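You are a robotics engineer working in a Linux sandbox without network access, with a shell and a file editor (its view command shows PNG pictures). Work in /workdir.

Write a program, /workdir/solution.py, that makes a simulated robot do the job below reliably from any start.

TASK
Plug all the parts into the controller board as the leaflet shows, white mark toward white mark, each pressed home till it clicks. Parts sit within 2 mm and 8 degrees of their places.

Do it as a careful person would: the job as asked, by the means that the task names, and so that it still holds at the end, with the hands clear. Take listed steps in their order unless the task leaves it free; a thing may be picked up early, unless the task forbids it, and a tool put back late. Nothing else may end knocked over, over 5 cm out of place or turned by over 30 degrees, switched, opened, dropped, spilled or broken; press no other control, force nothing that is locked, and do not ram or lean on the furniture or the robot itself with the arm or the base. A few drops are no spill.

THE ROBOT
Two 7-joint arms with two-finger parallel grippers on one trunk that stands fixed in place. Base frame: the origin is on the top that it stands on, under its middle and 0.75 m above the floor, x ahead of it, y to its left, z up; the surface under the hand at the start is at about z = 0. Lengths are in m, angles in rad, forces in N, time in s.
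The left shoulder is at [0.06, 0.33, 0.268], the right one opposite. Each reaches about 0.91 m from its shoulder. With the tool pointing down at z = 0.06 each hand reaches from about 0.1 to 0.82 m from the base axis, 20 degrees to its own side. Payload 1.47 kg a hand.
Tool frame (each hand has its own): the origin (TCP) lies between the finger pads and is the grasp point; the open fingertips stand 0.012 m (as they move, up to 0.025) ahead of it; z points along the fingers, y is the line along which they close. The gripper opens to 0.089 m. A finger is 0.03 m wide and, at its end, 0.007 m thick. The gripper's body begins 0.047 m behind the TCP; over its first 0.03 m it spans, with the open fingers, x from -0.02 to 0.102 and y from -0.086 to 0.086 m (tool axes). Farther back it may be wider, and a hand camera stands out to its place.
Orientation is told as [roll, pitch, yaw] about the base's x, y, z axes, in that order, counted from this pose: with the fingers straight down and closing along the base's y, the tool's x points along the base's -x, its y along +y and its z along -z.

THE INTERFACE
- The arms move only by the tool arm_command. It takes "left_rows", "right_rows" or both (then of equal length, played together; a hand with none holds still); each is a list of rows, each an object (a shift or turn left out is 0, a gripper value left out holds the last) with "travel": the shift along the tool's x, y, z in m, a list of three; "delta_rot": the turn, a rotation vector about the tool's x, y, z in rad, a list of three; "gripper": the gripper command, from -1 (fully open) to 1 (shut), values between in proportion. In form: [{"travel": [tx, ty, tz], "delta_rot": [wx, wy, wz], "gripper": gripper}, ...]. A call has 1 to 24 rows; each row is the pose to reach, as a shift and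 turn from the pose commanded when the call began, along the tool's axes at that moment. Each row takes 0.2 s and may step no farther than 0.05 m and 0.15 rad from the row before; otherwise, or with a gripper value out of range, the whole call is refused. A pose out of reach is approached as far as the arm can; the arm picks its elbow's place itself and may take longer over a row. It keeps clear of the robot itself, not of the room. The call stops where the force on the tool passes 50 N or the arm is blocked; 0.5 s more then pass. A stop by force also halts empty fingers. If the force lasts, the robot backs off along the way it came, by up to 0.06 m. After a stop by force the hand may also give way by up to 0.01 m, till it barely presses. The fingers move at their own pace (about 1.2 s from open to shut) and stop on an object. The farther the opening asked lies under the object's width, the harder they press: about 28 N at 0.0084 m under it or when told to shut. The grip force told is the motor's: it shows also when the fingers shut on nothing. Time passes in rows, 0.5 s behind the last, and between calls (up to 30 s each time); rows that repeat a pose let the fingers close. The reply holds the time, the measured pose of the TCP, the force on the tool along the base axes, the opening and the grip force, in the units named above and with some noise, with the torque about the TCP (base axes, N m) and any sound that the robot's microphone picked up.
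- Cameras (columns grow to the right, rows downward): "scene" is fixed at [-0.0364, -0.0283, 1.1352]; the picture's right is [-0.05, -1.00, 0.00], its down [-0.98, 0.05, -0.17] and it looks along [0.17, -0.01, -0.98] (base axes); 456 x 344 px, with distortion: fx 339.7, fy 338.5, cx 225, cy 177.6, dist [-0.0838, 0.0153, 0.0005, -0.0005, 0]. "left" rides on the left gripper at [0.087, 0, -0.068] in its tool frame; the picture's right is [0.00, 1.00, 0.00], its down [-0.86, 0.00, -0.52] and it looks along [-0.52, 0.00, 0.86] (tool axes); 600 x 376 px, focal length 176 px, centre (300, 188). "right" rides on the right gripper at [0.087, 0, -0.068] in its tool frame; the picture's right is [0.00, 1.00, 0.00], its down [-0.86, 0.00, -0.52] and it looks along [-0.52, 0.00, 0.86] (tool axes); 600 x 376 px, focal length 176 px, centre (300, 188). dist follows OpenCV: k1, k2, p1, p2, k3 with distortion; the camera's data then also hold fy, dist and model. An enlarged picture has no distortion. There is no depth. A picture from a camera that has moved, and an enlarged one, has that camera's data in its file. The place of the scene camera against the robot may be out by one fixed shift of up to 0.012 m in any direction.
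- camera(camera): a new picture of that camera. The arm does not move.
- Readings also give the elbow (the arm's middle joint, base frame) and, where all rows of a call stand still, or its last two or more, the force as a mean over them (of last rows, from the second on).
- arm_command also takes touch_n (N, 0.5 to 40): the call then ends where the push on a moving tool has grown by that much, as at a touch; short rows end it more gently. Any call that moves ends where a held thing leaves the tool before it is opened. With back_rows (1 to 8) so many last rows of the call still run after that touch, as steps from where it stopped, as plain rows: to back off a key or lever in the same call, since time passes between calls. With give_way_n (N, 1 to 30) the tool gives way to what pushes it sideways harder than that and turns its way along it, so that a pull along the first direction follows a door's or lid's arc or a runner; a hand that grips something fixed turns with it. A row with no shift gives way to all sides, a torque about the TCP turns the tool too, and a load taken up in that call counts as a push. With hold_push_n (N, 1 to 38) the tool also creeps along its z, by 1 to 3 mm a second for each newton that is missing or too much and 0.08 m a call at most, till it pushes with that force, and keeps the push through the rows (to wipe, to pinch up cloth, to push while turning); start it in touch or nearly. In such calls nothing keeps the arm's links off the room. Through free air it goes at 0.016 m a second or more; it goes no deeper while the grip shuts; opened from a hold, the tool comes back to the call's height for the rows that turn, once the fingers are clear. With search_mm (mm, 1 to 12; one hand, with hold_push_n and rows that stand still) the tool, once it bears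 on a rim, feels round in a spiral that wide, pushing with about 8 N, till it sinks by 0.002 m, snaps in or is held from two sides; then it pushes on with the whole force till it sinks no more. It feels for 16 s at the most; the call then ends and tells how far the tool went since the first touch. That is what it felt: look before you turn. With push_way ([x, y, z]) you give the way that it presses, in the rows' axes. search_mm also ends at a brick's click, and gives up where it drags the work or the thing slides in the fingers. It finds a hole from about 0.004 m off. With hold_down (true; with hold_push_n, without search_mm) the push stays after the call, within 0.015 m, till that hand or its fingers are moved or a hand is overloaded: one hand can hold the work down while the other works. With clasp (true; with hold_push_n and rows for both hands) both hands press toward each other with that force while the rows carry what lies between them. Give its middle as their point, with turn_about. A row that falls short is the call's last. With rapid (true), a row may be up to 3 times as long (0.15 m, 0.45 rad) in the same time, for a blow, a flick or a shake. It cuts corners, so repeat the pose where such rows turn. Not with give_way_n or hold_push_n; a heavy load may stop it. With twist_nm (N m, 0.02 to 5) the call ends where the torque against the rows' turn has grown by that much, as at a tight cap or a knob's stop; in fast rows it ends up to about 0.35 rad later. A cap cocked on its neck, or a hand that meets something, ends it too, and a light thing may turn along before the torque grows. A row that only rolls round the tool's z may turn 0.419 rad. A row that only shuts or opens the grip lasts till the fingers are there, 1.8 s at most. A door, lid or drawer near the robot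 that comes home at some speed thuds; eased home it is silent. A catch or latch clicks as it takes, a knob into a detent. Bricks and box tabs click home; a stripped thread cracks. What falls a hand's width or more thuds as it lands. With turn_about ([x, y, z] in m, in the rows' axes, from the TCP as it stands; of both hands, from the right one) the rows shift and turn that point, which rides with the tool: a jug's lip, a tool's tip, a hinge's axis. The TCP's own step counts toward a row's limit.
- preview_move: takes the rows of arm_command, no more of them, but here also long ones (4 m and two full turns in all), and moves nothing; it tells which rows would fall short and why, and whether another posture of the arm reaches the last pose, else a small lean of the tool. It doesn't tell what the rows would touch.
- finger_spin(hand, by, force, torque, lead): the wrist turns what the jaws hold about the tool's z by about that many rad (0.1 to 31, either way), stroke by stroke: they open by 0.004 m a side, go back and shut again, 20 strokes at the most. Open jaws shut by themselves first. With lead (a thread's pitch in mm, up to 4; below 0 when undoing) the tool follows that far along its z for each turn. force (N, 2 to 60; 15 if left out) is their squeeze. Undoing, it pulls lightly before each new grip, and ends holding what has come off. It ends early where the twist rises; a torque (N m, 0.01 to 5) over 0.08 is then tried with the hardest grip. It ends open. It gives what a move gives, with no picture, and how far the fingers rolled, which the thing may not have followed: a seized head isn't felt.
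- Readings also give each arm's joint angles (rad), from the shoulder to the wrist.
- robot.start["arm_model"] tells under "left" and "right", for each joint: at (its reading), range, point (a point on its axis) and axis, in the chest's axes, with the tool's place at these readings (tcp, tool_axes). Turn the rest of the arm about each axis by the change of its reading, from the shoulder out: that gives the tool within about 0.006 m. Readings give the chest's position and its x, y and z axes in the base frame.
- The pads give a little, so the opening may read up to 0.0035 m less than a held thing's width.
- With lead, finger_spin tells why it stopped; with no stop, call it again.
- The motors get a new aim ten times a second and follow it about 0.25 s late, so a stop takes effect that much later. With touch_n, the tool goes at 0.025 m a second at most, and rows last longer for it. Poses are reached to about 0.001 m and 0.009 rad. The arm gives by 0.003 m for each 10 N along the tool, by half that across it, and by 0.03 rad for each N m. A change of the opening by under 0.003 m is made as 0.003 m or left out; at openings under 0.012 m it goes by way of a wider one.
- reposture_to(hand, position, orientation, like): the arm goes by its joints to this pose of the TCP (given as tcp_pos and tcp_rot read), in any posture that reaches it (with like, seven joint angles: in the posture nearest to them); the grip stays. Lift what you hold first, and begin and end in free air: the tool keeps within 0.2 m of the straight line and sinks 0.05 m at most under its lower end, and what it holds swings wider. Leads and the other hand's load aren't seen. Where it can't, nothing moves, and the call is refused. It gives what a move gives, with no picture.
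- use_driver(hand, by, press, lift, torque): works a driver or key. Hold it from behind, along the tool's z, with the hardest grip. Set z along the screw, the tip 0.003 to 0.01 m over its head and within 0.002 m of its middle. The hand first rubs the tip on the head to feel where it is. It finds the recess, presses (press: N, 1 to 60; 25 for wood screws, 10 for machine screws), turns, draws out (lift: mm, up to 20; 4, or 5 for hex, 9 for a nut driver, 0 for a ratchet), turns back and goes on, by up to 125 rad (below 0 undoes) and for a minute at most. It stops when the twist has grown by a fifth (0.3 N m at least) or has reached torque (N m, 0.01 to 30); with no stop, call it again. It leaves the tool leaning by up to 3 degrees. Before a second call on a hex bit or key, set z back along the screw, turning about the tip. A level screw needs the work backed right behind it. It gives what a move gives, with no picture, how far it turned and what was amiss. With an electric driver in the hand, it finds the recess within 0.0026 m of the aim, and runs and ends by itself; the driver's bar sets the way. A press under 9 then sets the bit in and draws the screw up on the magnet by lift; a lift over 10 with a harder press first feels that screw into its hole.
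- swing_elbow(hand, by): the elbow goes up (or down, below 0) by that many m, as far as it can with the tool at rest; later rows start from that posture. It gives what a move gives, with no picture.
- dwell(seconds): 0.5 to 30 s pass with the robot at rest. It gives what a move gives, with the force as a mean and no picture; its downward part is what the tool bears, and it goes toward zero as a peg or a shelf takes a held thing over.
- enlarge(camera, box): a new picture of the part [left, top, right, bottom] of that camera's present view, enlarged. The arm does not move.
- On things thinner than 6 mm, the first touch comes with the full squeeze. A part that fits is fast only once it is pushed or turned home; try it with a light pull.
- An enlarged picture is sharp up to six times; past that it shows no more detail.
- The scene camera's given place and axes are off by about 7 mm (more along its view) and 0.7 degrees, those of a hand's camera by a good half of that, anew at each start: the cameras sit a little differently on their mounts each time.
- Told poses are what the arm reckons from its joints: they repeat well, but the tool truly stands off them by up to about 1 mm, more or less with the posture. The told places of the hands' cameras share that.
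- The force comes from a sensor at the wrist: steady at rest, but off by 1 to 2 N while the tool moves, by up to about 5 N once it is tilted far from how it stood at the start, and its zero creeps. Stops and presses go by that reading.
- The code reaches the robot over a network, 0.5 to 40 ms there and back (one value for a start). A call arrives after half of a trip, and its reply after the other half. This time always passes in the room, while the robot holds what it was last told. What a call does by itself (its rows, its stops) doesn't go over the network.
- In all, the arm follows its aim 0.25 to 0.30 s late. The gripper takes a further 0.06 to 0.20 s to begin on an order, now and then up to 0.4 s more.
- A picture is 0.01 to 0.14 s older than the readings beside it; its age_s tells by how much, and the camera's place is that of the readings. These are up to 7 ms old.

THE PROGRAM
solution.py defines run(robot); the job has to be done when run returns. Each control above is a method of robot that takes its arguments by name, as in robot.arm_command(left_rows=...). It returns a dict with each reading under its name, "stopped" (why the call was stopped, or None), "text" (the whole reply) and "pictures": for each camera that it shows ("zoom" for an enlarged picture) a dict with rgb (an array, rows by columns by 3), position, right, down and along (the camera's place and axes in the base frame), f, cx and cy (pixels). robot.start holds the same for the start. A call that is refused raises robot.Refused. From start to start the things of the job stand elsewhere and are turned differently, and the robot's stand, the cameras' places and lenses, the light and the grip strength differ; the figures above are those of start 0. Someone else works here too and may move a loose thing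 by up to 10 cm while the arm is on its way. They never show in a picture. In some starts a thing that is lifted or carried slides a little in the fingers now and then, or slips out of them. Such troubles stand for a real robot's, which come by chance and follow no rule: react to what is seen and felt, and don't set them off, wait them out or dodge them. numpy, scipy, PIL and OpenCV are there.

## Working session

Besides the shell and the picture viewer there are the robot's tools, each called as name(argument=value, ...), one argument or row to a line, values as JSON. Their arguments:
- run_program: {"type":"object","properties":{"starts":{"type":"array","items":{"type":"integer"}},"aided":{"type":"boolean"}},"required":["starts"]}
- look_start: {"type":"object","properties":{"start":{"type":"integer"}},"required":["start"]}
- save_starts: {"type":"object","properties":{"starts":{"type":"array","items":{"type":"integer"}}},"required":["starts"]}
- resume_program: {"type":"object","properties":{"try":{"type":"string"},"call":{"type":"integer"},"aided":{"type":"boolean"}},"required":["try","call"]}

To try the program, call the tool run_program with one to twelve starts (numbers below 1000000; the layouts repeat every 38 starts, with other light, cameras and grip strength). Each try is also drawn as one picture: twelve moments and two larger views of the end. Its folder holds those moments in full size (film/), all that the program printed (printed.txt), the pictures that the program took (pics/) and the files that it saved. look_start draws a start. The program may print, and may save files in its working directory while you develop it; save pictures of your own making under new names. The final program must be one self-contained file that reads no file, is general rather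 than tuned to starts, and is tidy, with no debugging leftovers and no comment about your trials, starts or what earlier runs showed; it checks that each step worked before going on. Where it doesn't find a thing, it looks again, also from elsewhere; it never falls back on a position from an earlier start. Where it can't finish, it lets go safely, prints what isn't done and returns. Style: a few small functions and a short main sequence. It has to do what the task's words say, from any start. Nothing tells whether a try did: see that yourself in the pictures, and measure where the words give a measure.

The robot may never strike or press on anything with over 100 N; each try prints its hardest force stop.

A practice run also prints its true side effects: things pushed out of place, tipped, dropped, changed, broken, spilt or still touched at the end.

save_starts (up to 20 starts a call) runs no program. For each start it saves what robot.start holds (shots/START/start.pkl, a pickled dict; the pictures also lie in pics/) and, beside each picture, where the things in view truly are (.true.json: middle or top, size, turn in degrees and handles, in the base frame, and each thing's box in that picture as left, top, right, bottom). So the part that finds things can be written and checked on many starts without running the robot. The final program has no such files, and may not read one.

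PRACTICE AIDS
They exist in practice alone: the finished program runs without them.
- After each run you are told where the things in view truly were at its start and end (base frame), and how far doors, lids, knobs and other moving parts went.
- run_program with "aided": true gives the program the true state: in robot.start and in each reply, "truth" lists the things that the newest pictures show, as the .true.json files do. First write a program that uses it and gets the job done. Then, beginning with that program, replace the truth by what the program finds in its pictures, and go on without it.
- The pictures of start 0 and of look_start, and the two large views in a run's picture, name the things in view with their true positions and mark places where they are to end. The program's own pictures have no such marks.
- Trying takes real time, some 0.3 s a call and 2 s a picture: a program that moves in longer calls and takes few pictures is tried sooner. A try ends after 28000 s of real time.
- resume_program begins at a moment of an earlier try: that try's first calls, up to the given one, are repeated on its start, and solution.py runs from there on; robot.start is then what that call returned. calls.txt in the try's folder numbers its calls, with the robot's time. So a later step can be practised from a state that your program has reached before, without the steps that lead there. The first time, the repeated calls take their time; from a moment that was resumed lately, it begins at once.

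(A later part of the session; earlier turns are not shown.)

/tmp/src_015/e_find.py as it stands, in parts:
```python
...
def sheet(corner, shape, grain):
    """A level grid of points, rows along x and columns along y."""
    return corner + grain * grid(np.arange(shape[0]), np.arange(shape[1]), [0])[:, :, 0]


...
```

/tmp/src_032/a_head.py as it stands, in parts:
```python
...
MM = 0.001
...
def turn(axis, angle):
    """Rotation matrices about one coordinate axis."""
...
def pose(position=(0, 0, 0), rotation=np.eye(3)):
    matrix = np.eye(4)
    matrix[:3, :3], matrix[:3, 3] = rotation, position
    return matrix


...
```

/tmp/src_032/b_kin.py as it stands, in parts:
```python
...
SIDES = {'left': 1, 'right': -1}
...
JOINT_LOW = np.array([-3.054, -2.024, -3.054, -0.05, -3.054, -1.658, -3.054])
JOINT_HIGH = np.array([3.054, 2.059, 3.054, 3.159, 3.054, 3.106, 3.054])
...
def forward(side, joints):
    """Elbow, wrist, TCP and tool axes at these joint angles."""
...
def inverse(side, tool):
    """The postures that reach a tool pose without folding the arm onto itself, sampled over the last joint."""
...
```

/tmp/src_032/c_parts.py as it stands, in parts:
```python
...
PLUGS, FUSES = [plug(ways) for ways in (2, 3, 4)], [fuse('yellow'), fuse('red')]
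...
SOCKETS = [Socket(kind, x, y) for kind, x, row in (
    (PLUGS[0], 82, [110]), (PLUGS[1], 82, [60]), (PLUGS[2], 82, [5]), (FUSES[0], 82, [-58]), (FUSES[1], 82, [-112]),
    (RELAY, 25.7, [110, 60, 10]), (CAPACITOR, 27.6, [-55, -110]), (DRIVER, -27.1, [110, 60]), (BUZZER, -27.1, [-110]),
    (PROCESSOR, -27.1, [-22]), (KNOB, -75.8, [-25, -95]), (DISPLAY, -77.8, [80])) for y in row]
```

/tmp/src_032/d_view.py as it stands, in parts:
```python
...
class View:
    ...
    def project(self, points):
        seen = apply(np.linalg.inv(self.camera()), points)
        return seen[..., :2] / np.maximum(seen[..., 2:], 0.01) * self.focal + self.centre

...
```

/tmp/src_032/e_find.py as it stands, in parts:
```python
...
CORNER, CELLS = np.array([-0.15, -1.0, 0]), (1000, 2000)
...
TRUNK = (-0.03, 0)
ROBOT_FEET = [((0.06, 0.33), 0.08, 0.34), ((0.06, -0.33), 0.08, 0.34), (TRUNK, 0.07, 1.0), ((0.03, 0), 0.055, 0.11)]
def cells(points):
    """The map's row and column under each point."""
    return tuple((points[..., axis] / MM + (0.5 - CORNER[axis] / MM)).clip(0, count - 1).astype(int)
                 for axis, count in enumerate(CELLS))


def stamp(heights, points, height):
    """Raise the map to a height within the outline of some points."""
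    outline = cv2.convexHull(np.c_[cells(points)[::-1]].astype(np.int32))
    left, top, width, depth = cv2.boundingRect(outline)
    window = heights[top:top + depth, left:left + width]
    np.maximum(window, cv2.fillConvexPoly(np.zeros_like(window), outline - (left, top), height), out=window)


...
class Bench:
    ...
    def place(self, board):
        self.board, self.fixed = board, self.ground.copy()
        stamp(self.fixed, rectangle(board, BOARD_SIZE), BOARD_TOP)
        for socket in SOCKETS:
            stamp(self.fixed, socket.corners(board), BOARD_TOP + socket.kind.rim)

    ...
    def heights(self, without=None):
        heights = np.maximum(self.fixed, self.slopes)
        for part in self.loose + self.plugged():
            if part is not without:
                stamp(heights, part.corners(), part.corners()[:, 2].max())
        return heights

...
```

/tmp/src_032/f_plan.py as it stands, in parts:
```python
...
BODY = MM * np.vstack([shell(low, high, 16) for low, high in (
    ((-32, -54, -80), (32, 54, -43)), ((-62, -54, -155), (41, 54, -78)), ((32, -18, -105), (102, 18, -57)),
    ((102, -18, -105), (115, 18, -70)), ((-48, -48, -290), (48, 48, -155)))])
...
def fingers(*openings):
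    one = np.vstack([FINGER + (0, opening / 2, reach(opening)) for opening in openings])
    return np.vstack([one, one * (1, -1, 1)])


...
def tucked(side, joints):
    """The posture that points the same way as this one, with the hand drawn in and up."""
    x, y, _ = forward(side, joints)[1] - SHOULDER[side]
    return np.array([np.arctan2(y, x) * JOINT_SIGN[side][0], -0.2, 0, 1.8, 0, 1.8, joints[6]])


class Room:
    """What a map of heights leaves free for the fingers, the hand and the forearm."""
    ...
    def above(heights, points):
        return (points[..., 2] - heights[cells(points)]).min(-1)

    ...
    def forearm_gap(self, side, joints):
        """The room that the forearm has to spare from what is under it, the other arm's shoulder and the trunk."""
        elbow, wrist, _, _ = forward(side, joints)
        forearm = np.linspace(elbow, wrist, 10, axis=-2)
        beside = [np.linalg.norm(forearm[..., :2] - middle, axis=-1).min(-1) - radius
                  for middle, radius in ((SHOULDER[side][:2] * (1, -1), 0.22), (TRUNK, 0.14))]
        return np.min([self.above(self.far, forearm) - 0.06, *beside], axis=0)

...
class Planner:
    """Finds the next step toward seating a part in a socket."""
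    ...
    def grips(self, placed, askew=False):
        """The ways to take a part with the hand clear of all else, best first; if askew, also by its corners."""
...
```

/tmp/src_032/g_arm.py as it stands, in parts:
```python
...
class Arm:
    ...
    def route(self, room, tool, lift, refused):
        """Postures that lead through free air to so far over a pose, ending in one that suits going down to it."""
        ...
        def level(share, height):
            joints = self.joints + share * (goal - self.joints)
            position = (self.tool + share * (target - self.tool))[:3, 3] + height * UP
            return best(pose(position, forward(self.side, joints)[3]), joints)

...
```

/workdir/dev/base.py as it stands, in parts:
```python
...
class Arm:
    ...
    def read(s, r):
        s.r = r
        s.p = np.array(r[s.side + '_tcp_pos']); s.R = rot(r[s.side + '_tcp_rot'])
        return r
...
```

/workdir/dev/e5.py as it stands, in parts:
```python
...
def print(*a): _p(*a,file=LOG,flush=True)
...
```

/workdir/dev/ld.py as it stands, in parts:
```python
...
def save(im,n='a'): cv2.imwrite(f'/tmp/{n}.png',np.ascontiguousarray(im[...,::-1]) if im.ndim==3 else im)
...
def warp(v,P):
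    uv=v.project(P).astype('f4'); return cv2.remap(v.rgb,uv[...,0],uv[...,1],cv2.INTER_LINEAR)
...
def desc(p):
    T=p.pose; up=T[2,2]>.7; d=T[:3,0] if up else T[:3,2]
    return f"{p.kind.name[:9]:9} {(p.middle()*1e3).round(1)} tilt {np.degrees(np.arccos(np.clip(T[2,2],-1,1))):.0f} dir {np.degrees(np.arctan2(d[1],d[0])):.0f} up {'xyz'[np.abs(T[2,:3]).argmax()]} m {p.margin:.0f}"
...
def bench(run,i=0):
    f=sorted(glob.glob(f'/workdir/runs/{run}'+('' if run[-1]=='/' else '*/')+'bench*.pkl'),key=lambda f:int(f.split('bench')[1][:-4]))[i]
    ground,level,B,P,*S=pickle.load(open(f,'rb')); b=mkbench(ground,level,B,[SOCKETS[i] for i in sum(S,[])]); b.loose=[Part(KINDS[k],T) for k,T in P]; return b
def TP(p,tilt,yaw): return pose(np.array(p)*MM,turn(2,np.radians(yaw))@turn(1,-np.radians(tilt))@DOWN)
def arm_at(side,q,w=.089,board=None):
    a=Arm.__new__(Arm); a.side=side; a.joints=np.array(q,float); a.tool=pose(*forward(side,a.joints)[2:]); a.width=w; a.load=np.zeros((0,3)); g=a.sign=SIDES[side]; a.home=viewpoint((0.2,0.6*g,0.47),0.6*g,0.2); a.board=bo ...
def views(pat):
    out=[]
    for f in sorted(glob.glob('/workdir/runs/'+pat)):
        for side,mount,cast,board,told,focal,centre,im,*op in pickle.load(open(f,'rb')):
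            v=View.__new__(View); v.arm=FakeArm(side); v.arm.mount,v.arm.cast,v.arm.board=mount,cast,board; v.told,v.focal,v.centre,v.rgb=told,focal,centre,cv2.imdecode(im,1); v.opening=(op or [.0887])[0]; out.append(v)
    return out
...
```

```bash
cd /workdir && sed -n 225,300p src/e_find.py; cat > /tmp/a1.py <<'E'
exec(open('/workdir/dev/ld.py').read())
b=bench('032_start149/',1)
for p in b.loose: print(desc(p))
V=views('032_start149/v02[789]_part.pkl')+views('032_start149/v03[01]_part.pkl')
ims=[cv2.resize(v.rgb,(600,376)) for v in V]
H=b.heights(); 
P=sheet(np.array([-.2,-.45,0]),(376,600),.001); h=H[cells(P)]
ims.append(np.dstack([np.uint8(np.clip(h/.03,0,1)*255),np.uint8(np.clip(h/.15,0,1)*255),np.uint8(b.level[cells(P)]*120)])[::-1,::-1])
save(np.vstack([np.hstack(ims[:2]),np.hstack(ims[2:4]),np.hstack(ims[4:])]))
E
timeout 100 python /tmp/a1.py
```

```text
    for score, placed in best_first(matches):
        if not any(kind.alike(placed, other) for _, other in kept):
            kept.append((score, placed))
    return kept


# ---------------------------------------------------------------- the map of the table

CORNER, CELLS = np.array([-0.15, -1.0, 0]), (1000, 2000)
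TRAY_SIZE, TRAY_FLOOR, TRAY_RIM = np.array([0.277, 0.84]), 0.005, 0.009
HOLDERS = [(0, -0.2155), (-0.0845, -0.3645)]
TRUNK = (-0.03, 0)
ROBOT_FEET = [((0.06, 0.33), 0.08, 0.34), ((0.06, -0.33), 0.08, 0.34), (TRUNK, 0.07, 1.0), ((0.03, 0), 0.055, 0.11)]


def cells(points):
    """The map's row and column under each point."""
    return tuple((points[..., axis] / MM + (0.5 - CORNER[axis] / MM)).clip(0, count - 1).astype(int)
                 for axis, count in enumerate(CELLS))


def stamp(heights, points, height):
    """Raise the map to a height within the outline of some points."""
    outline = cv2.convexHull(np.c_[cells(points)[::-1]].astype(np.int32))
    left, top, width, depth = cv2.boundingRect(outline)
    window = heights[top:top + depth, left:left + width]
    np.maximum(window, cv2.fillConvexPoly(np.zeros_like(window), outline - (left, top), height), out=window)


def rectangle(frame, size, middle=(0, 0)):
    return apply(frame, np.c_[middle + np.array([(1, 1), (1, -1), (-1, -1), (-1, 1)]) * size / 2, np.zeros(4)])


def find_tray(table, board):
    """The pose at which the tray's outline has the table's colour just outside it and not just inside."""
    def outline(size):
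        corners = rectangle(np.eye(4), size)
        return np.linspace(corners, np.roll(corners, 1, axis=0), 60).reshape(-1, 3)

    def contrast(frame):
        return table[cells(apply(frame, outer))].mean() - table[cells(apply(frame, inner))].mean()

    outer, inner, tray = outline(TRAY_SIZE + 0.006), outline(TRAY_SIZE - 0.006), board
    for step, count in ((0.004, 6), (0.001, 3)):
        steps = step * np.arange(-count, count + 1)
        tray = max((nudged(tray, (x, y, 2 * yaw)) for x, y, yaw in product(steps, repeat=3)), key=contrast)
    return tray


def overview(view, height, known):
    """The colours that a view shows at each second cell of the map."""
    return Patch(view, CORNER + (*np.multiply(CELLS, MM / 2), height), 2 * MM, known, np.multiply(CELLS, MM)).looks


def map_ground(views, board):
    """The heights of the tray and the robot's feet, those of what stands about, and where table or tray lie open."""
    table = [overview(view, 0.004, Known(board, []))['table'] for view in views]
    table = np.float32([cv2.resize(cv2.blur(share, (3, 3)), CELLS[::-1]) for share in table])
    tray = find_tray(table.mean(0), board)
    ground = np.zeros(CELLS, np.float32)
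    stamp(ground, rectangle(tray, TRAY_SIZE + 0.002), TRAY_RIM)
    level = cv2.morphologyEx(np.uint8(table.max(0) > 0.6), cv2.MORPH_OPEN, disc(4)) | (ground > 0)
    labels = cv2.connectedComponents(level)[1]
    level = cv2.morphologyEx(np.uint8(labels == labels[cells(tray[:3, 3])]), cv2.MORPH_CLOSE, disc(28))
    ground[cv2.erode(np.uint8(ground > 0), np.ones((15, 15), np.uint8)) > 0] = TRAY_FLOOR
    for holder in HOLDERS:
        stamp(ground, rectangle(tray, (0.013, 0.037), holder), 0.017)
    for middle, radius, height in ROBOT_FEET:
        stamp(ground, middle + radius * turn(2, np.arange(24) * np.pi / 12)[:, :2, 0], height)
    # What else stands on the table is taken for a steep slope that goes on rising away from the robot.
    standing = cv2.fillConvexPoly(np.zeros_like(level), cv2.convexHull(cv2.findNonZero(level)), 1) > level
    standing = cv2.morphologyEx(np.uint8(standing), cv2.MORPH_OPEN, disc(12))
    depth = cv2.distanceTransform(standing, cv2.DIST_L2, 3)
    far = cells(tray[:3, 3])[0]
    depth[far:] = np.maximum.accumulate(standing[far:]).cumsum(0)
    slopes = np.float32(np.minimum(2 * MM * depth + 0.01 * (depth > 0), 0.28))
display   [223.6 448.5  13.8] tilt 0 dir 21 up z m 0
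processor [254.3 -53.5  12.2] tilt 0 dir -51 up z m 0
relay     [444.  437.9  13.2] tilt 88 dir 162 up y m 0
relay     [395.8 -53.7  16. ] tilt 90 dir 0 up y m 0
relay     [305.7 422.8  16. ] tilt 90 dir -42 up y m 0
capacitor [ 303.4 -160.8   15.9] tilt 90 dir -39 up x m 0
capacitor [406.4  -8.   15.9] tilt 90 dir 129 up x m 0
knob      [  92.5 -148.8    9.4] tilt 0 dir 20 up z m 0
motor dri [269.7 614.8  13.4] tilt 94 dir -45 up y m 0
buzzer    [354.9 -80.5  14.5] tilt 0 dir 140 up z m 0
motor dri [316.7 560.3  13.4] tilt 94 dir 170 up y m 0
knob      [441.3 578.3  14.4] tilt 0 dir 112 up z m 0
red fuse  [-32.  -96.3   4.3] tilt 87 dir 83 up x m 0
```

View /tmp/a.png

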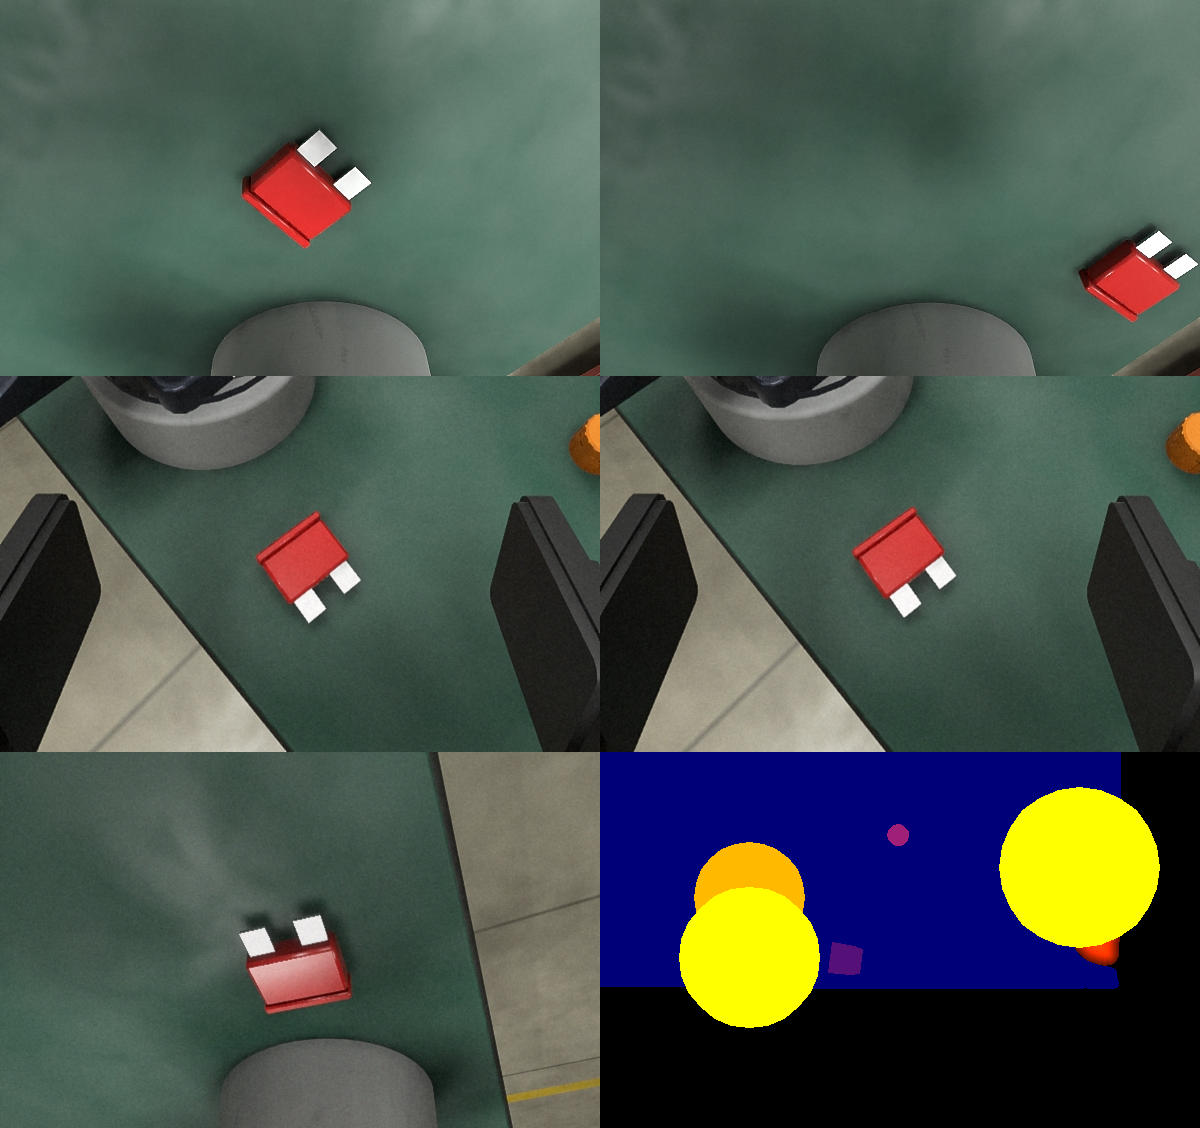

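```bash
cd /workdir && ls runs/032_start149/film; cat > /tmp/a2.py <<'E'
exec(open('/workdir/dev/ld.py').read())
V=views('032_start149/survey657.pkl')
ims=[]
for v in V:
    im=v.rgb.copy()
    for (m,r,hs) in (((-0.03,0),0.07,(0,.1,.2,.3)),((0.03,0),0.055,(0,.11))):
        for h in hs:
            P=np.c_[m+r*turn(2,np.arange(48)*np.pi/24)[:,:2,0],np.full(48,h)]
            uv=v.project(P)
            if np.abs(uv).max()<1e4: cv2.polylines(im,[np.int32(uv)],True,(255,0,255),2)
    ims.append(cv2.resize(im,(900,423),interpolation=cv2.INTER_AREA))
save(np.vstack([np.hstack(ims[:2]),np.hstack(ims[2:4])]))
E
timeout 100 python /tmp/a2.py; grep -h "robot's body" runs/0[23]*/log.txt | sed -e 's/^ *[0-9.]* *//' | cut -c1-60 | sort | uniq -c | sort -rn | head
```

```text
00_0s.png
01_34s.png
02_57s.png
03_134s.png
04_172s.png
05_252s.png
06_319s.png
07_451s.png
08_561s.png
09_771s.png
10_910s.png
11_1045s.png
      2 preview left hand would fall short: row 1, 2, 3 (row 1: the 
      1 preview right hand would fall short: row 1, 2, 3 (row 1: the
      1 preview right hand would fall short: row 1 (row 1: the arm w
      1 preview left hand would fall short: row 3 (row 3: the arm wo
      1 preview left hand would fall short: row 2, 3 (row 2: the arm
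      1 #821 arm r [ 171.7 -349.3  101.4] F [-0.4 -0.3 -0.8] w 36.8 
      1 #790 arm r [172.1 337.3 108.2] F [ 2.6  0.6 -0.1] w 32.4 {'t
      1 #775 arm r [173.  337.4 107.1] F [ 2.1  0.1 -0.4] w 32.0 {'t
      1 #774 arm r [ 164.3 -353.7   98. ] F [-1.3  0.  -0.9] w 43.6 
      1 #733 arm l [ 169.5 -351.   104.7] F [-0.7  0.7 -1.1] w 37.6 
```

View /tmp/a.png

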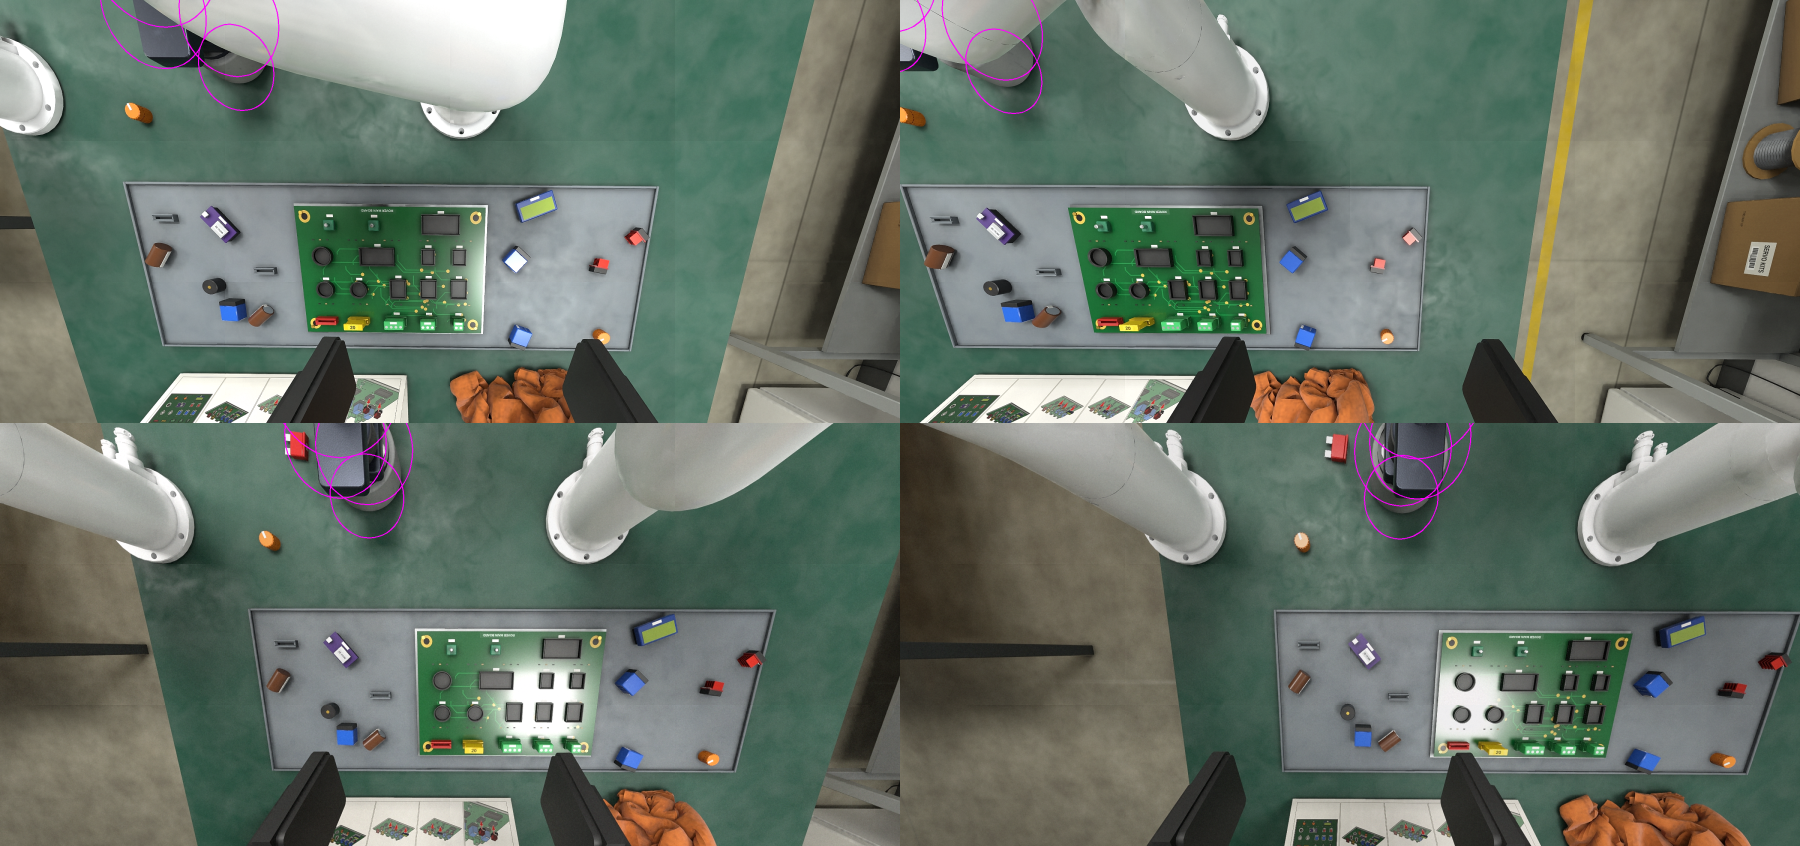

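```bash
cd /workdir && awk '$1>=699 && $1<=720' runs/032_start149/log.txt | cut -c1-330 | head -30; echo ......; awk '$1>=773 && $1<=805' runs/032_start149/log.txt | cut -c1-330 | awk 'NR<14 || !/REFUSED/ || NR%8==0' | head -40
```

```text
 699.4   #453 rep r [ -51.6 -114.4  107.1] F [ 0.3 -0.7 -0.3] w 88.5  [-1.5  1.9 -1.3  2.8  1.   1.3  1.2]  
 700.5 INSPECT v29 0.9s True red fuse [-32.  -98.2   4.3] tilt 87 dir 83 up x m 1009 q [3.2] 
 710.6   #456 arm r [ -52.4 -114.2  299.9] F [ 0.6 -0.1 -0.2] w 88.5 {'touch_n': 7}   
 719.0   #457 arm r [ 127.8 -189.9  321.1] F [0.1 0.1 0.2] w 88.5 {'touch_n': 7}   right hand out of reach, approached as far as the arm can: row 7 (row 7: the arm would meet the robot's body; short by 0.01 m and 0.0 rad)
 719.0 PLAN 3.4s red fuse right c 10.5 w 16.3 ([ -52.  -115.9   26.9] tilt -60 yaw -135) -> spot ([ 390.9 -155.1   33.6] tilt -58 yaw -30)
......
 773.0   #475 rep r [ -34.5 -103.2  110.2] F [ 0.4 -0.3 -0.3] w 88.8  [-1.7  0.4 -2.   2.7  2.8 -0.5  1.6]  
 774.0 INSPECT v31 0.9s True red fuse [-26.7 -92.4   4.3] tilt 87 dir 83 up x m 682 q [2.7] 
 783.2   #478 arm r [ -35.4 -104.5  300.5] F [ 0.1 -0.4 -0.4] w 88.8 {'touch_n': 7}   
 789.8   #479 arm r [  99.4 -168.7  317.1] F [ 0.  -0.1  0. ] w 88.8 {'touch_n': 7}   right hand out of reach, approached as far as the arm can: row 6 (row 6: joint 3, 5 at its end (1 is at the shoulder); short by 0.023 m and 0.0 rad)
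 789.8 PLAN 2.6s red fuse right c 19.1 w 13.2 ([ -44.6 -111.4   29.6] tilt -45 yaw -127) -> spot ([129.3 126.7  31.3] tilt -42 yaw -60)
 794.2   #480 arm r [  99.2 -168.6  316.8] F [ 0.3 -0.3  0. ] w 22.8    
 797.0   #481 arm r [  99.2 -168.6  316.8] F [ 0.2 -0.2  0.3] w 22.8 {'touch_n': 7}   
 797.7   #482 arm r [ 101.6 -170.2  316.6] F [-0.5  0.1  0.1] w 22.8 {'touch_n': 7}   right hand out of reach, approached as far as the arm can: row 1 (row 1: joint 3, 5 at its end (1 is at the shoulder); short by 0.026 m and 0.0 rad)
 797.7 !! advance Barred ([ -44.6 -111.4   29.6] tilt -45 yaw -127)
 797.7 PLAN 1.6s red fuse None
 797.7 !! advance Lost no red fuse is in sight and in reach
 797.7 !! survey Barred ([ 259.2 -640.5  386.1] tilt -11 yaw -34)
 797.7 !! survey Barred ([ 259.2 -640.5  386.1] tilt -11 yaw -34)
 804.2   #483 arm r [ 101.5 -170.2  316.5] F [-0.4  0.1  0. ] w 22.8 {'touch_n': 7}   
 804.9   #484 arm r [ 102.7 -172.6  317.7] F [-0.1  0.3 -0.2] w 22.8 {'touch_n': 7}   right hand out of reach, approached as far as the arm can: row 1 (row 1: joint 3, 5 at its end (1 is at the shoulder); short by 0.026 m and 0.0 rad)
 804.9 !! survey Barred ([ 259.2 -640.5  386.1] tilt -11 yaw -34)
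 804.9 !! survey Barred ([ 259.2 -640.5  386.1] tilt -11 yaw -34)
 804.9 FILLED red fuse cpu 313 03:43 False
 804.9 !! survey Barred ([ 259.2 -640.5  386.1] tilt -11 yaw -34)
```

```bash
cd /workdir && cat > /tmp/a3.py <<'E'
exec(open('/workdir/dev/ld.py').read())
b=bench('032_start149/',1)
p=b.loose[-1]
def refoot(b,feet):
    P=sheet(CORNER,CELLS,MM); b.ground[(np.abs(P[...,1])<.1)&(P[...,0]<.1)]=0
    for middle, radius, height in feet: stamp(b.ground, middle + radius * turn(2, np.arange(24) * np.pi / 12)[:, :2, 0], height)
    b.place(b.board); b.descents={}
def tdesc(T): return f"({T[:3, 3] * 1e3} tilt {np.degrees(np.arcsin(np.clip(-T[2, 0], -1, 1))):.0f} yaw {np.degrees(np.arctan2(-T[0, 1], T[1, 1])):.0f})"
arms=[arm_at(s,[-0.8,-0.2,-0.1,1.8,-0.1,1.8,2.8]) for s in SIDES]
for feet in (ROBOT_FEET[2:],[(TRUNK,.05,1.),((0,0),.055,.04),((.035,0),.05,.11)]):
    refoot(b,feet); print('----')
    P=Planner(b,arms,p,SOCKETS[4],[])
    for askew in (False,True):
        G=[g for g in P.grips(p.pose,askew) if g.width>.025]; print(askew,len(G)); seen=set()
        for g in G:
            k=(g.arm.side,g.hold[:3,:3].round(2).tobytes())
            if k not in seen and len(seen)<8: seen.add(k); print('  ',g.arm.side,round(g.cost,1),round(g.width*1e3),tdesc(p.pose@np.linalg.inv(g.hold)),g.joints)
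E
timeout 200 python /tmp/a3.py
```

```text
----
False 0
True 14
   right 8.6 34 ([ -41.5  -111.43   27.  ] tilt -60 yaw -127) [-1.38  1.68 -0.91  2.87  1.23  1.1   1.35]
   right 9.7 32 ([ -40.51 -115.6    27.11] tilt -60 yaw -120) [-1.07  1.79 -0.76  2.93  1.41  1.25  1.3 ]
   right 9.9 33 ([ -41.75 -112.65   28.61] tilt -52 yaw -127) [-1.47  1.58 -1.03  2.91  1.25  1.02  1.25]
   left 10.4 33 ([ -41.75 -112.65   28.61] tilt -52 yaw -127) [-0.53 -1.72  1.51  1.16  1.01  2.17  2.15]
   right 10.6 31 ([ -39.39 -114.06   28.75] tilt -52 yaw -120) [-2.56  0.74 -0.51  2.71  2.28 -0.5  -0.05]
   right 11.9 31 ([ -35.3  -108.16   30.72] tilt 30 yaw 68) [-2.35  0.46 -1.19  2.79  2.63 -0.2   2.1 ]
   right 12.8 33 ([ -37.32 -107.2    30.5 ] tilt 30 yaw 60) [-2.55  0.4  -0.97  2.76  2.46 -0.3   2.4 ]
   right 13.0 32 ([ -37.95 -109.69   30.39] tilt 37 yaw 60) [-2.49  0.54 -0.87  2.76  2.45 -0.32  2.6 ]
----
False 1
   right 10.1 28 ([ -34.44 -115.39   27.11] tilt 3 yaw 83) [ 0.83  0.33  1.43  2.69  2.32 -0.51  1.55]
True 380
   right 4.6 37 ([-37.95 -98.38  26.92] tilt -60 yaw -135) [-1.57  1.72 -0.98  2.79  1.16  1.12  1.35]
   left 4.9 37 ([-37.95 -98.38  26.92] tilt -60 yaw -135) [ 2.53  1.27 -0.9   1.25  0.29  1.86  2.4 ]
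   right 5.4 41 ([ -42.02 -102.29   26.88] tilt -60 yaw -142) [-1.61  1.87 -1.05  2.7   1.15  1.33  1.35]
   right 5.4 37 ([ -39.17 -101.9    27.  ] tilt -60 yaw -127) [-1.55  1.51 -0.93  2.88  1.12  0.87  1.4 ]
   right 5.4 37 ([-36.56 -97.13  28.51] tilt -52 yaw -135) [ 1.36  0.21  1.21  2.85 -1.29  1.15  2.95]
   left 5.5 41 ([ -42.02 -102.29   26.88] tilt -60 yaw -142) [ 2.5   1.15 -0.72  1.32  0.08  1.75  2.45]
   left 5.6 37 ([-36.56 -97.13  28.51] tilt -52 yaw -135) [ 2.63  1.2  -0.98  1.44  0.38  1.71  2.35]
   left 6.0 36 ([-36.47 -97.83  28.61] tilt -52 yaw -127) [ 2.61  1.31 -1.1   1.35  0.54  1.84  2.35]
```

```bash
cd /workdir && cat > /tmp/a4.py <<'E'
exec(open('/workdir/dev/ld.py').read())
b=bench('032_start149/',1)
def refoot(b,feet):
    P=sheet(CORNER,CELLS,MM); b.ground[(np.abs(P[...,1])<.1)&(P[...,0]<.1)]=0
    for middle, radius, height in feet: stamp(b.ground, middle + radius * turn(2, np.arange(24) * np.pi / 12)[:, :2, 0], height)
    b.place(b.board); b.descents={}
T=TP([99.4,-168.7,317.1],30,67)
JOINT_LOW-=.08; JOINT_HIGH+=.08; Q=inverse('right',T); JOINT_LOW+=.08; JOINT_HIGH-=.08
q=Q[np.argmin(np.abs(Q[:,2]+3.05)+np.abs(Q[:,4]-3.05))]; print(q,[x for x in forward('right',q)[:3]])
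for feet in (ROBOT_FEET[2:],[(TRUNK,.05,1.),((0,0),.055,.04),((.035,0),.05,.11)]):
  refoot(b,feet); room=Room(b.heights())
  for q0 in (q,np.array([-1.7,0.4,-2.,2.7,2.8,-0.5,1.6]),np.array([-1.5,1.9,-1.3,2.8,1.,1.3,1.2])):
    a=arm_at('right',q0,.023); a.load=[]
    print('route',np.array(a.route(room,a.home,0,[])))
    pts=np.vstack([BODY,fingers(.023)])
    path=np.linspace(q0,tucked('right',q0),12); _,_,tcp,axes=forward('right',path); hand=tcp[:,None]+pts@axes.transpose(0,2,1)
    print(np.array([room.above(room.low,hand),room.above(room.wide,hand),room.forearm_gap('right',path)])); print(tcp.T)
E
timeout 200 python /tmp/a4.py; grep -n -m3 "^479\|^ *479" runs/032_start149/calls.txt | cut -c1-300
```

```text
[-1.75  1.03 -3.06  2.52  3.06 -1.14  0.3 ] [array([ 0.02, -0.55,  0.46]), array([ 0.06, -0.22,  0.57]), array([ 0.1 , -0.17,  0.32])]
route []
[[ 0.26  0.29  0.37  0.38  0.34  0.27  0.22  0.2   0.21  0.23  0.29  0.29]
 [-0.02 -0.65  0.37  0.38  0.34  0.27  0.22  0.2   0.21  0.2   0.29 -0.65]
 [ 0.09  0.08  0.2   0.32  0.34  0.32  0.28  0.25  0.22  0.19  0.11 -0.06]]
[[ 0.1   0.03 -0.17 -0.38 -0.39 -0.14  0.26  0.56  0.6   0.44  0.22  0.05]
 [-0.17 -0.08 -0.07 -0.26 -0.6  -0.88 -0.89 -0.64 -0.28 -0.02  0.06  0.02]
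 [ 0.32  0.37  0.42  0.43  0.38  0.31  0.25  0.23  0.25  0.28  0.32  0.38]]
route [[-1.56  0.23 -1.45  2.43  1.98  0.15  1.9 ]
 [-1.42  0.06 -0.89  2.17  1.15  0.8   2.2 ]
 [-0.84 -0.19 -0.1   1.76 -0.08  1.76  2.8 ]]
[[ 0.08  0.09  0.09  0.1   0.12  0.15  0.18  0.18  0.22  0.26  0.3   0.35]
 [ 0.08  0.09  0.09  0.1   0.12  0.15  0.18  0.18  0.22 -0.68 -0.64  0.35]
 [ 0.11  0.25  0.27  0.27  0.28  0.25  0.23  0.2   0.14 -0.01 -0.07  0.11]]
[[-0.06 -0.25 -0.34 -0.19  0.14  0.47  0.61  0.5   0.24 -0.01 -0.18 -0.24]
 [-0.1  -0.19 -0.45 -0.74 -0.85 -0.69 -0.36 -0.03  0.13  0.11 -0.01 -0.16]
 [ 0.12  0.12  0.13  0.14  0.16  0.19  0.22  0.26  0.29  0.31  0.34  0.38]]
route [[-1.69  1.75 -1.91  2.75  0.47  1.24  1.05]
 [-1.18  0.81 -1.07  2.13  0.19  1.59  1.93]
 [-0.68 -0.13 -0.24  1.51 -0.1   1.94  2.8 ]
 [-0.84 -0.19 -0.1   1.76 -0.08  1.76  2.8 ]]
[[ 0.08  0.03 -0.03 -0.07 -0.12 -0.07 -0.05 -0.    0.01  0.13  0.24  0.34]
 [ 0.08  0.03 -0.03 -0.33 -0.4  -0.35 -0.05 -0.   -0.93 -0.81  0.24  0.34]
 [ 0.1   0.11  0.07  0.04  0.04  0.06  0.09  0.06 -0.05 -0.06  0.09  0.19]]
[[-0.08 -0.13 -0.11 -0.03  0.08  0.18  0.2   0.15  0.03 -0.13 -0.25 -0.29]
 [-0.1  -0.21 -0.33 -0.41 -0.42 -0.35 -0.23 -0.11 -0.04 -0.06 -0.16 -0.32]
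 [ 0.11  0.05  0.01 -0.02 -0.03 -0.02  0.    0.05  0.11  0.19  0.28  0.38]]
route []
[[ 0.26  0.29  0.37  0.38  0.34  0.27  0.22  0.2   0.21  0.23  0.29  0.29]
 [-0.02  0.13  0.37  0.38  0.34  0.27  0.22  0.2   0.21  0.2   0.29 -0.65]
 [ 0.09  0.08  0.2   0.32  0.34  0.32  0.28  0.25  0.22  0.19  0.11 -0.06]]
[[ 0.1   0.03 -0.17 -0.38 -0.39 -0.14  0.26  0.56  0.6   0.44  0.22  0.05]
 [-0.17 -0.08 -0.07 -0.26 -0.6  -0.88 -0.89 -0.64 -0.28 -0.02  0.06  0.02]
 [ 0.32  0.37  0.42  0.43  0.38  0.31  0.25  0.23  0.25  0.28  0.32  0.38]]
route [[-1.56  0.23 -1.45  2.43  1.98  0.15  1.9 ]
 [-1.42  0.06 -0.89  2.17  1.15  0.8   2.2 ]
 [-0.84 -0.19 -0.1   1.76 -0.08  1.76  2.8 ]]
[[ 0.08  0.09  0.09  0.1   0.12  0.15  0.18  0.18  0.22  0.28  0.31  0.35]
 [ 0.08  0.09  0.09  0.1   0.12  0.15  0.18  0.18  0.22  0.23 -0.63  0.35]
 [ 0.11  0.25  0.27  0.27  0.28  0.25  0.23  0.2   0.14 -0.01 -0.07  0.11]]
[[-0.06 -0.25 -0.34 -0.19  0.14  0.47  0.61  0.5   0.24 -0.01 -0.18 -0.24]
 [-0.1  -0.19 -0.45 -0.74 -0.85 -0.69 -0.36 -0.03  0.13  0.11 -0.01 -0.16]
 [ 0.12  0.12  0.13  0.14  0.16  0.19  0.22  0.26  0.29  0.31  0.34  0.38]]
route [[-1.69  1.75 -1.91  2.75  0.47  1.24  1.05]
 [-1.18  0.81 -1.07  2.13  0.19  1.59  1.93]
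 [-0.68 -0.13 -0.24  1.51 -0.1   1.94  2.8 ]
 [-0.84 -0.19 -0.1   1.76 -0.08  1.76  2.8 ]]
[[ 0.08  0.03 -0.03 -0.07 -0.12 -0.07 -0.05 -0.    0.01  0.13  0.24  0.34]
 [ 0.08  0.03 -0.03 -0.33 -0.4  -0.35 -0.05 -0.   -0.92 -0.81  0.24  0.34]
 [ 0.1   0.11  0.07  0.04  0.04  0.06  0.09  0.06 -0.05 -0.06  0.09  0.19]]
[[-0.08 -0.13 -0.11 -0.03  0.08  0.18  0.2   0.15  0.03 -0.13 -0.25 -0.29]
 [-0.1  -0.21 -0.33 -0.41 -0.42 -0.35 -0.23 -0.11 -0.04 -0.06 -0.16 -0.32]
 [ 0.11  0.05  0.01 -0.02 -0.03 -0.02  0.    0.05  0.11  0.19  0.28  0.38]]
479:479 797.0 s arm_command
```

```bash
cd /workdir && sed -n 300,306p src/e_find.py; ls runs/032_start135/*.pkl | grep -v "/[vh]0"; cat > /tmp/a5.py <<'E'
exec(open('/workdir/dev/ld.py').read())
ims=[]
for i in range(4):
    b=bench('032_start135/',i)
    p=[p for p in b.loose if p.kind is FUSES[0]][0]; print(desc(p))
    H=b.heights(); P=sheet(np.array([.38,-.2,0]),(500,800),.0005); h=H[cells(P)]
    ims.append(np.dstack([np.uint8(np.clip(h/.03,0,1)*255),np.uint8(np.clip(h/.28,0,1)*255),np.uint8(b.level[cells(P)]*120)])[::-1,::-1])
    print((H[cells(np.c_[np.arange(.45,.62,.01),np.full(17,-.012)])]*1e3).round())
V=views('032_start135/survey582.pkl')
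for v in V[2:]: ims.append(warp(v,P)[::-1,::-1])
save(np.vstack([np.hstack(ims[:2]),np.hstack(ims[2:4]),np.hstack(ims[4:])]))
E
timeout 100 python /tmp/a5.py
```

```text
    slopes = np.float32(np.minimum(2 * MM * depth + 0.01 * (depth > 0), 0.28))
    return ground, slopes, (level > 0) & (np.maximum(ground, slopes) < 0.02)


def colour_maps(views, colours, height, known):
    """How much each second cell shows of some colours, if no view shows bare ground; steep views count most."""
    shares, total, bare = dict.fromkeys(colours, 0), 1e-6, 0
runs/032_start135/bench249.pkl
runs/032_start135/bench582.pkl
runs/032_start135/bench61.pkl
runs/032_start135/bench651.pkl
runs/032_start135/search943.pkl
runs/032_start135/state943.pkl
runs/032_start135/survey249.pkl
runs/032_start135/survey582.pkl
runs/032_start135/survey61.pkl
runs/032_start135/survey651.pkl
yellow fu [488.8 -10.2   3.7] tilt 86 dir -11 up x m 0
[  5.   5.   9.  10.  10.  10.   0.  10.  29.  48.  67.  86. 105. 124. 143. 162. 181.]
yellow fu [487.9 -10.4   4.2] tilt 87 dir -14 up x m 0
[  5.   5.   0.  10.  10.  10.   0.  11.  30.  49.  68.  87. 106. 125. 144. 163. 182.]
yellow fu [487.6 -10.6   4.2] tilt 89 dir -13 up x m 0
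[  5.   5.   9.  10.  10.  10.   0.  11.  30.  49.  68.  87. 106. 125. 144. 163. 182.]
yellow fu [488.6 -10.7   3.7] tilt 86 dir -15 up x m 0
[  5.   5.   9.  10.  10.  10.   0.   9.  28.  47.  66.  85. 104. 123. 142. 162. 180.]
```

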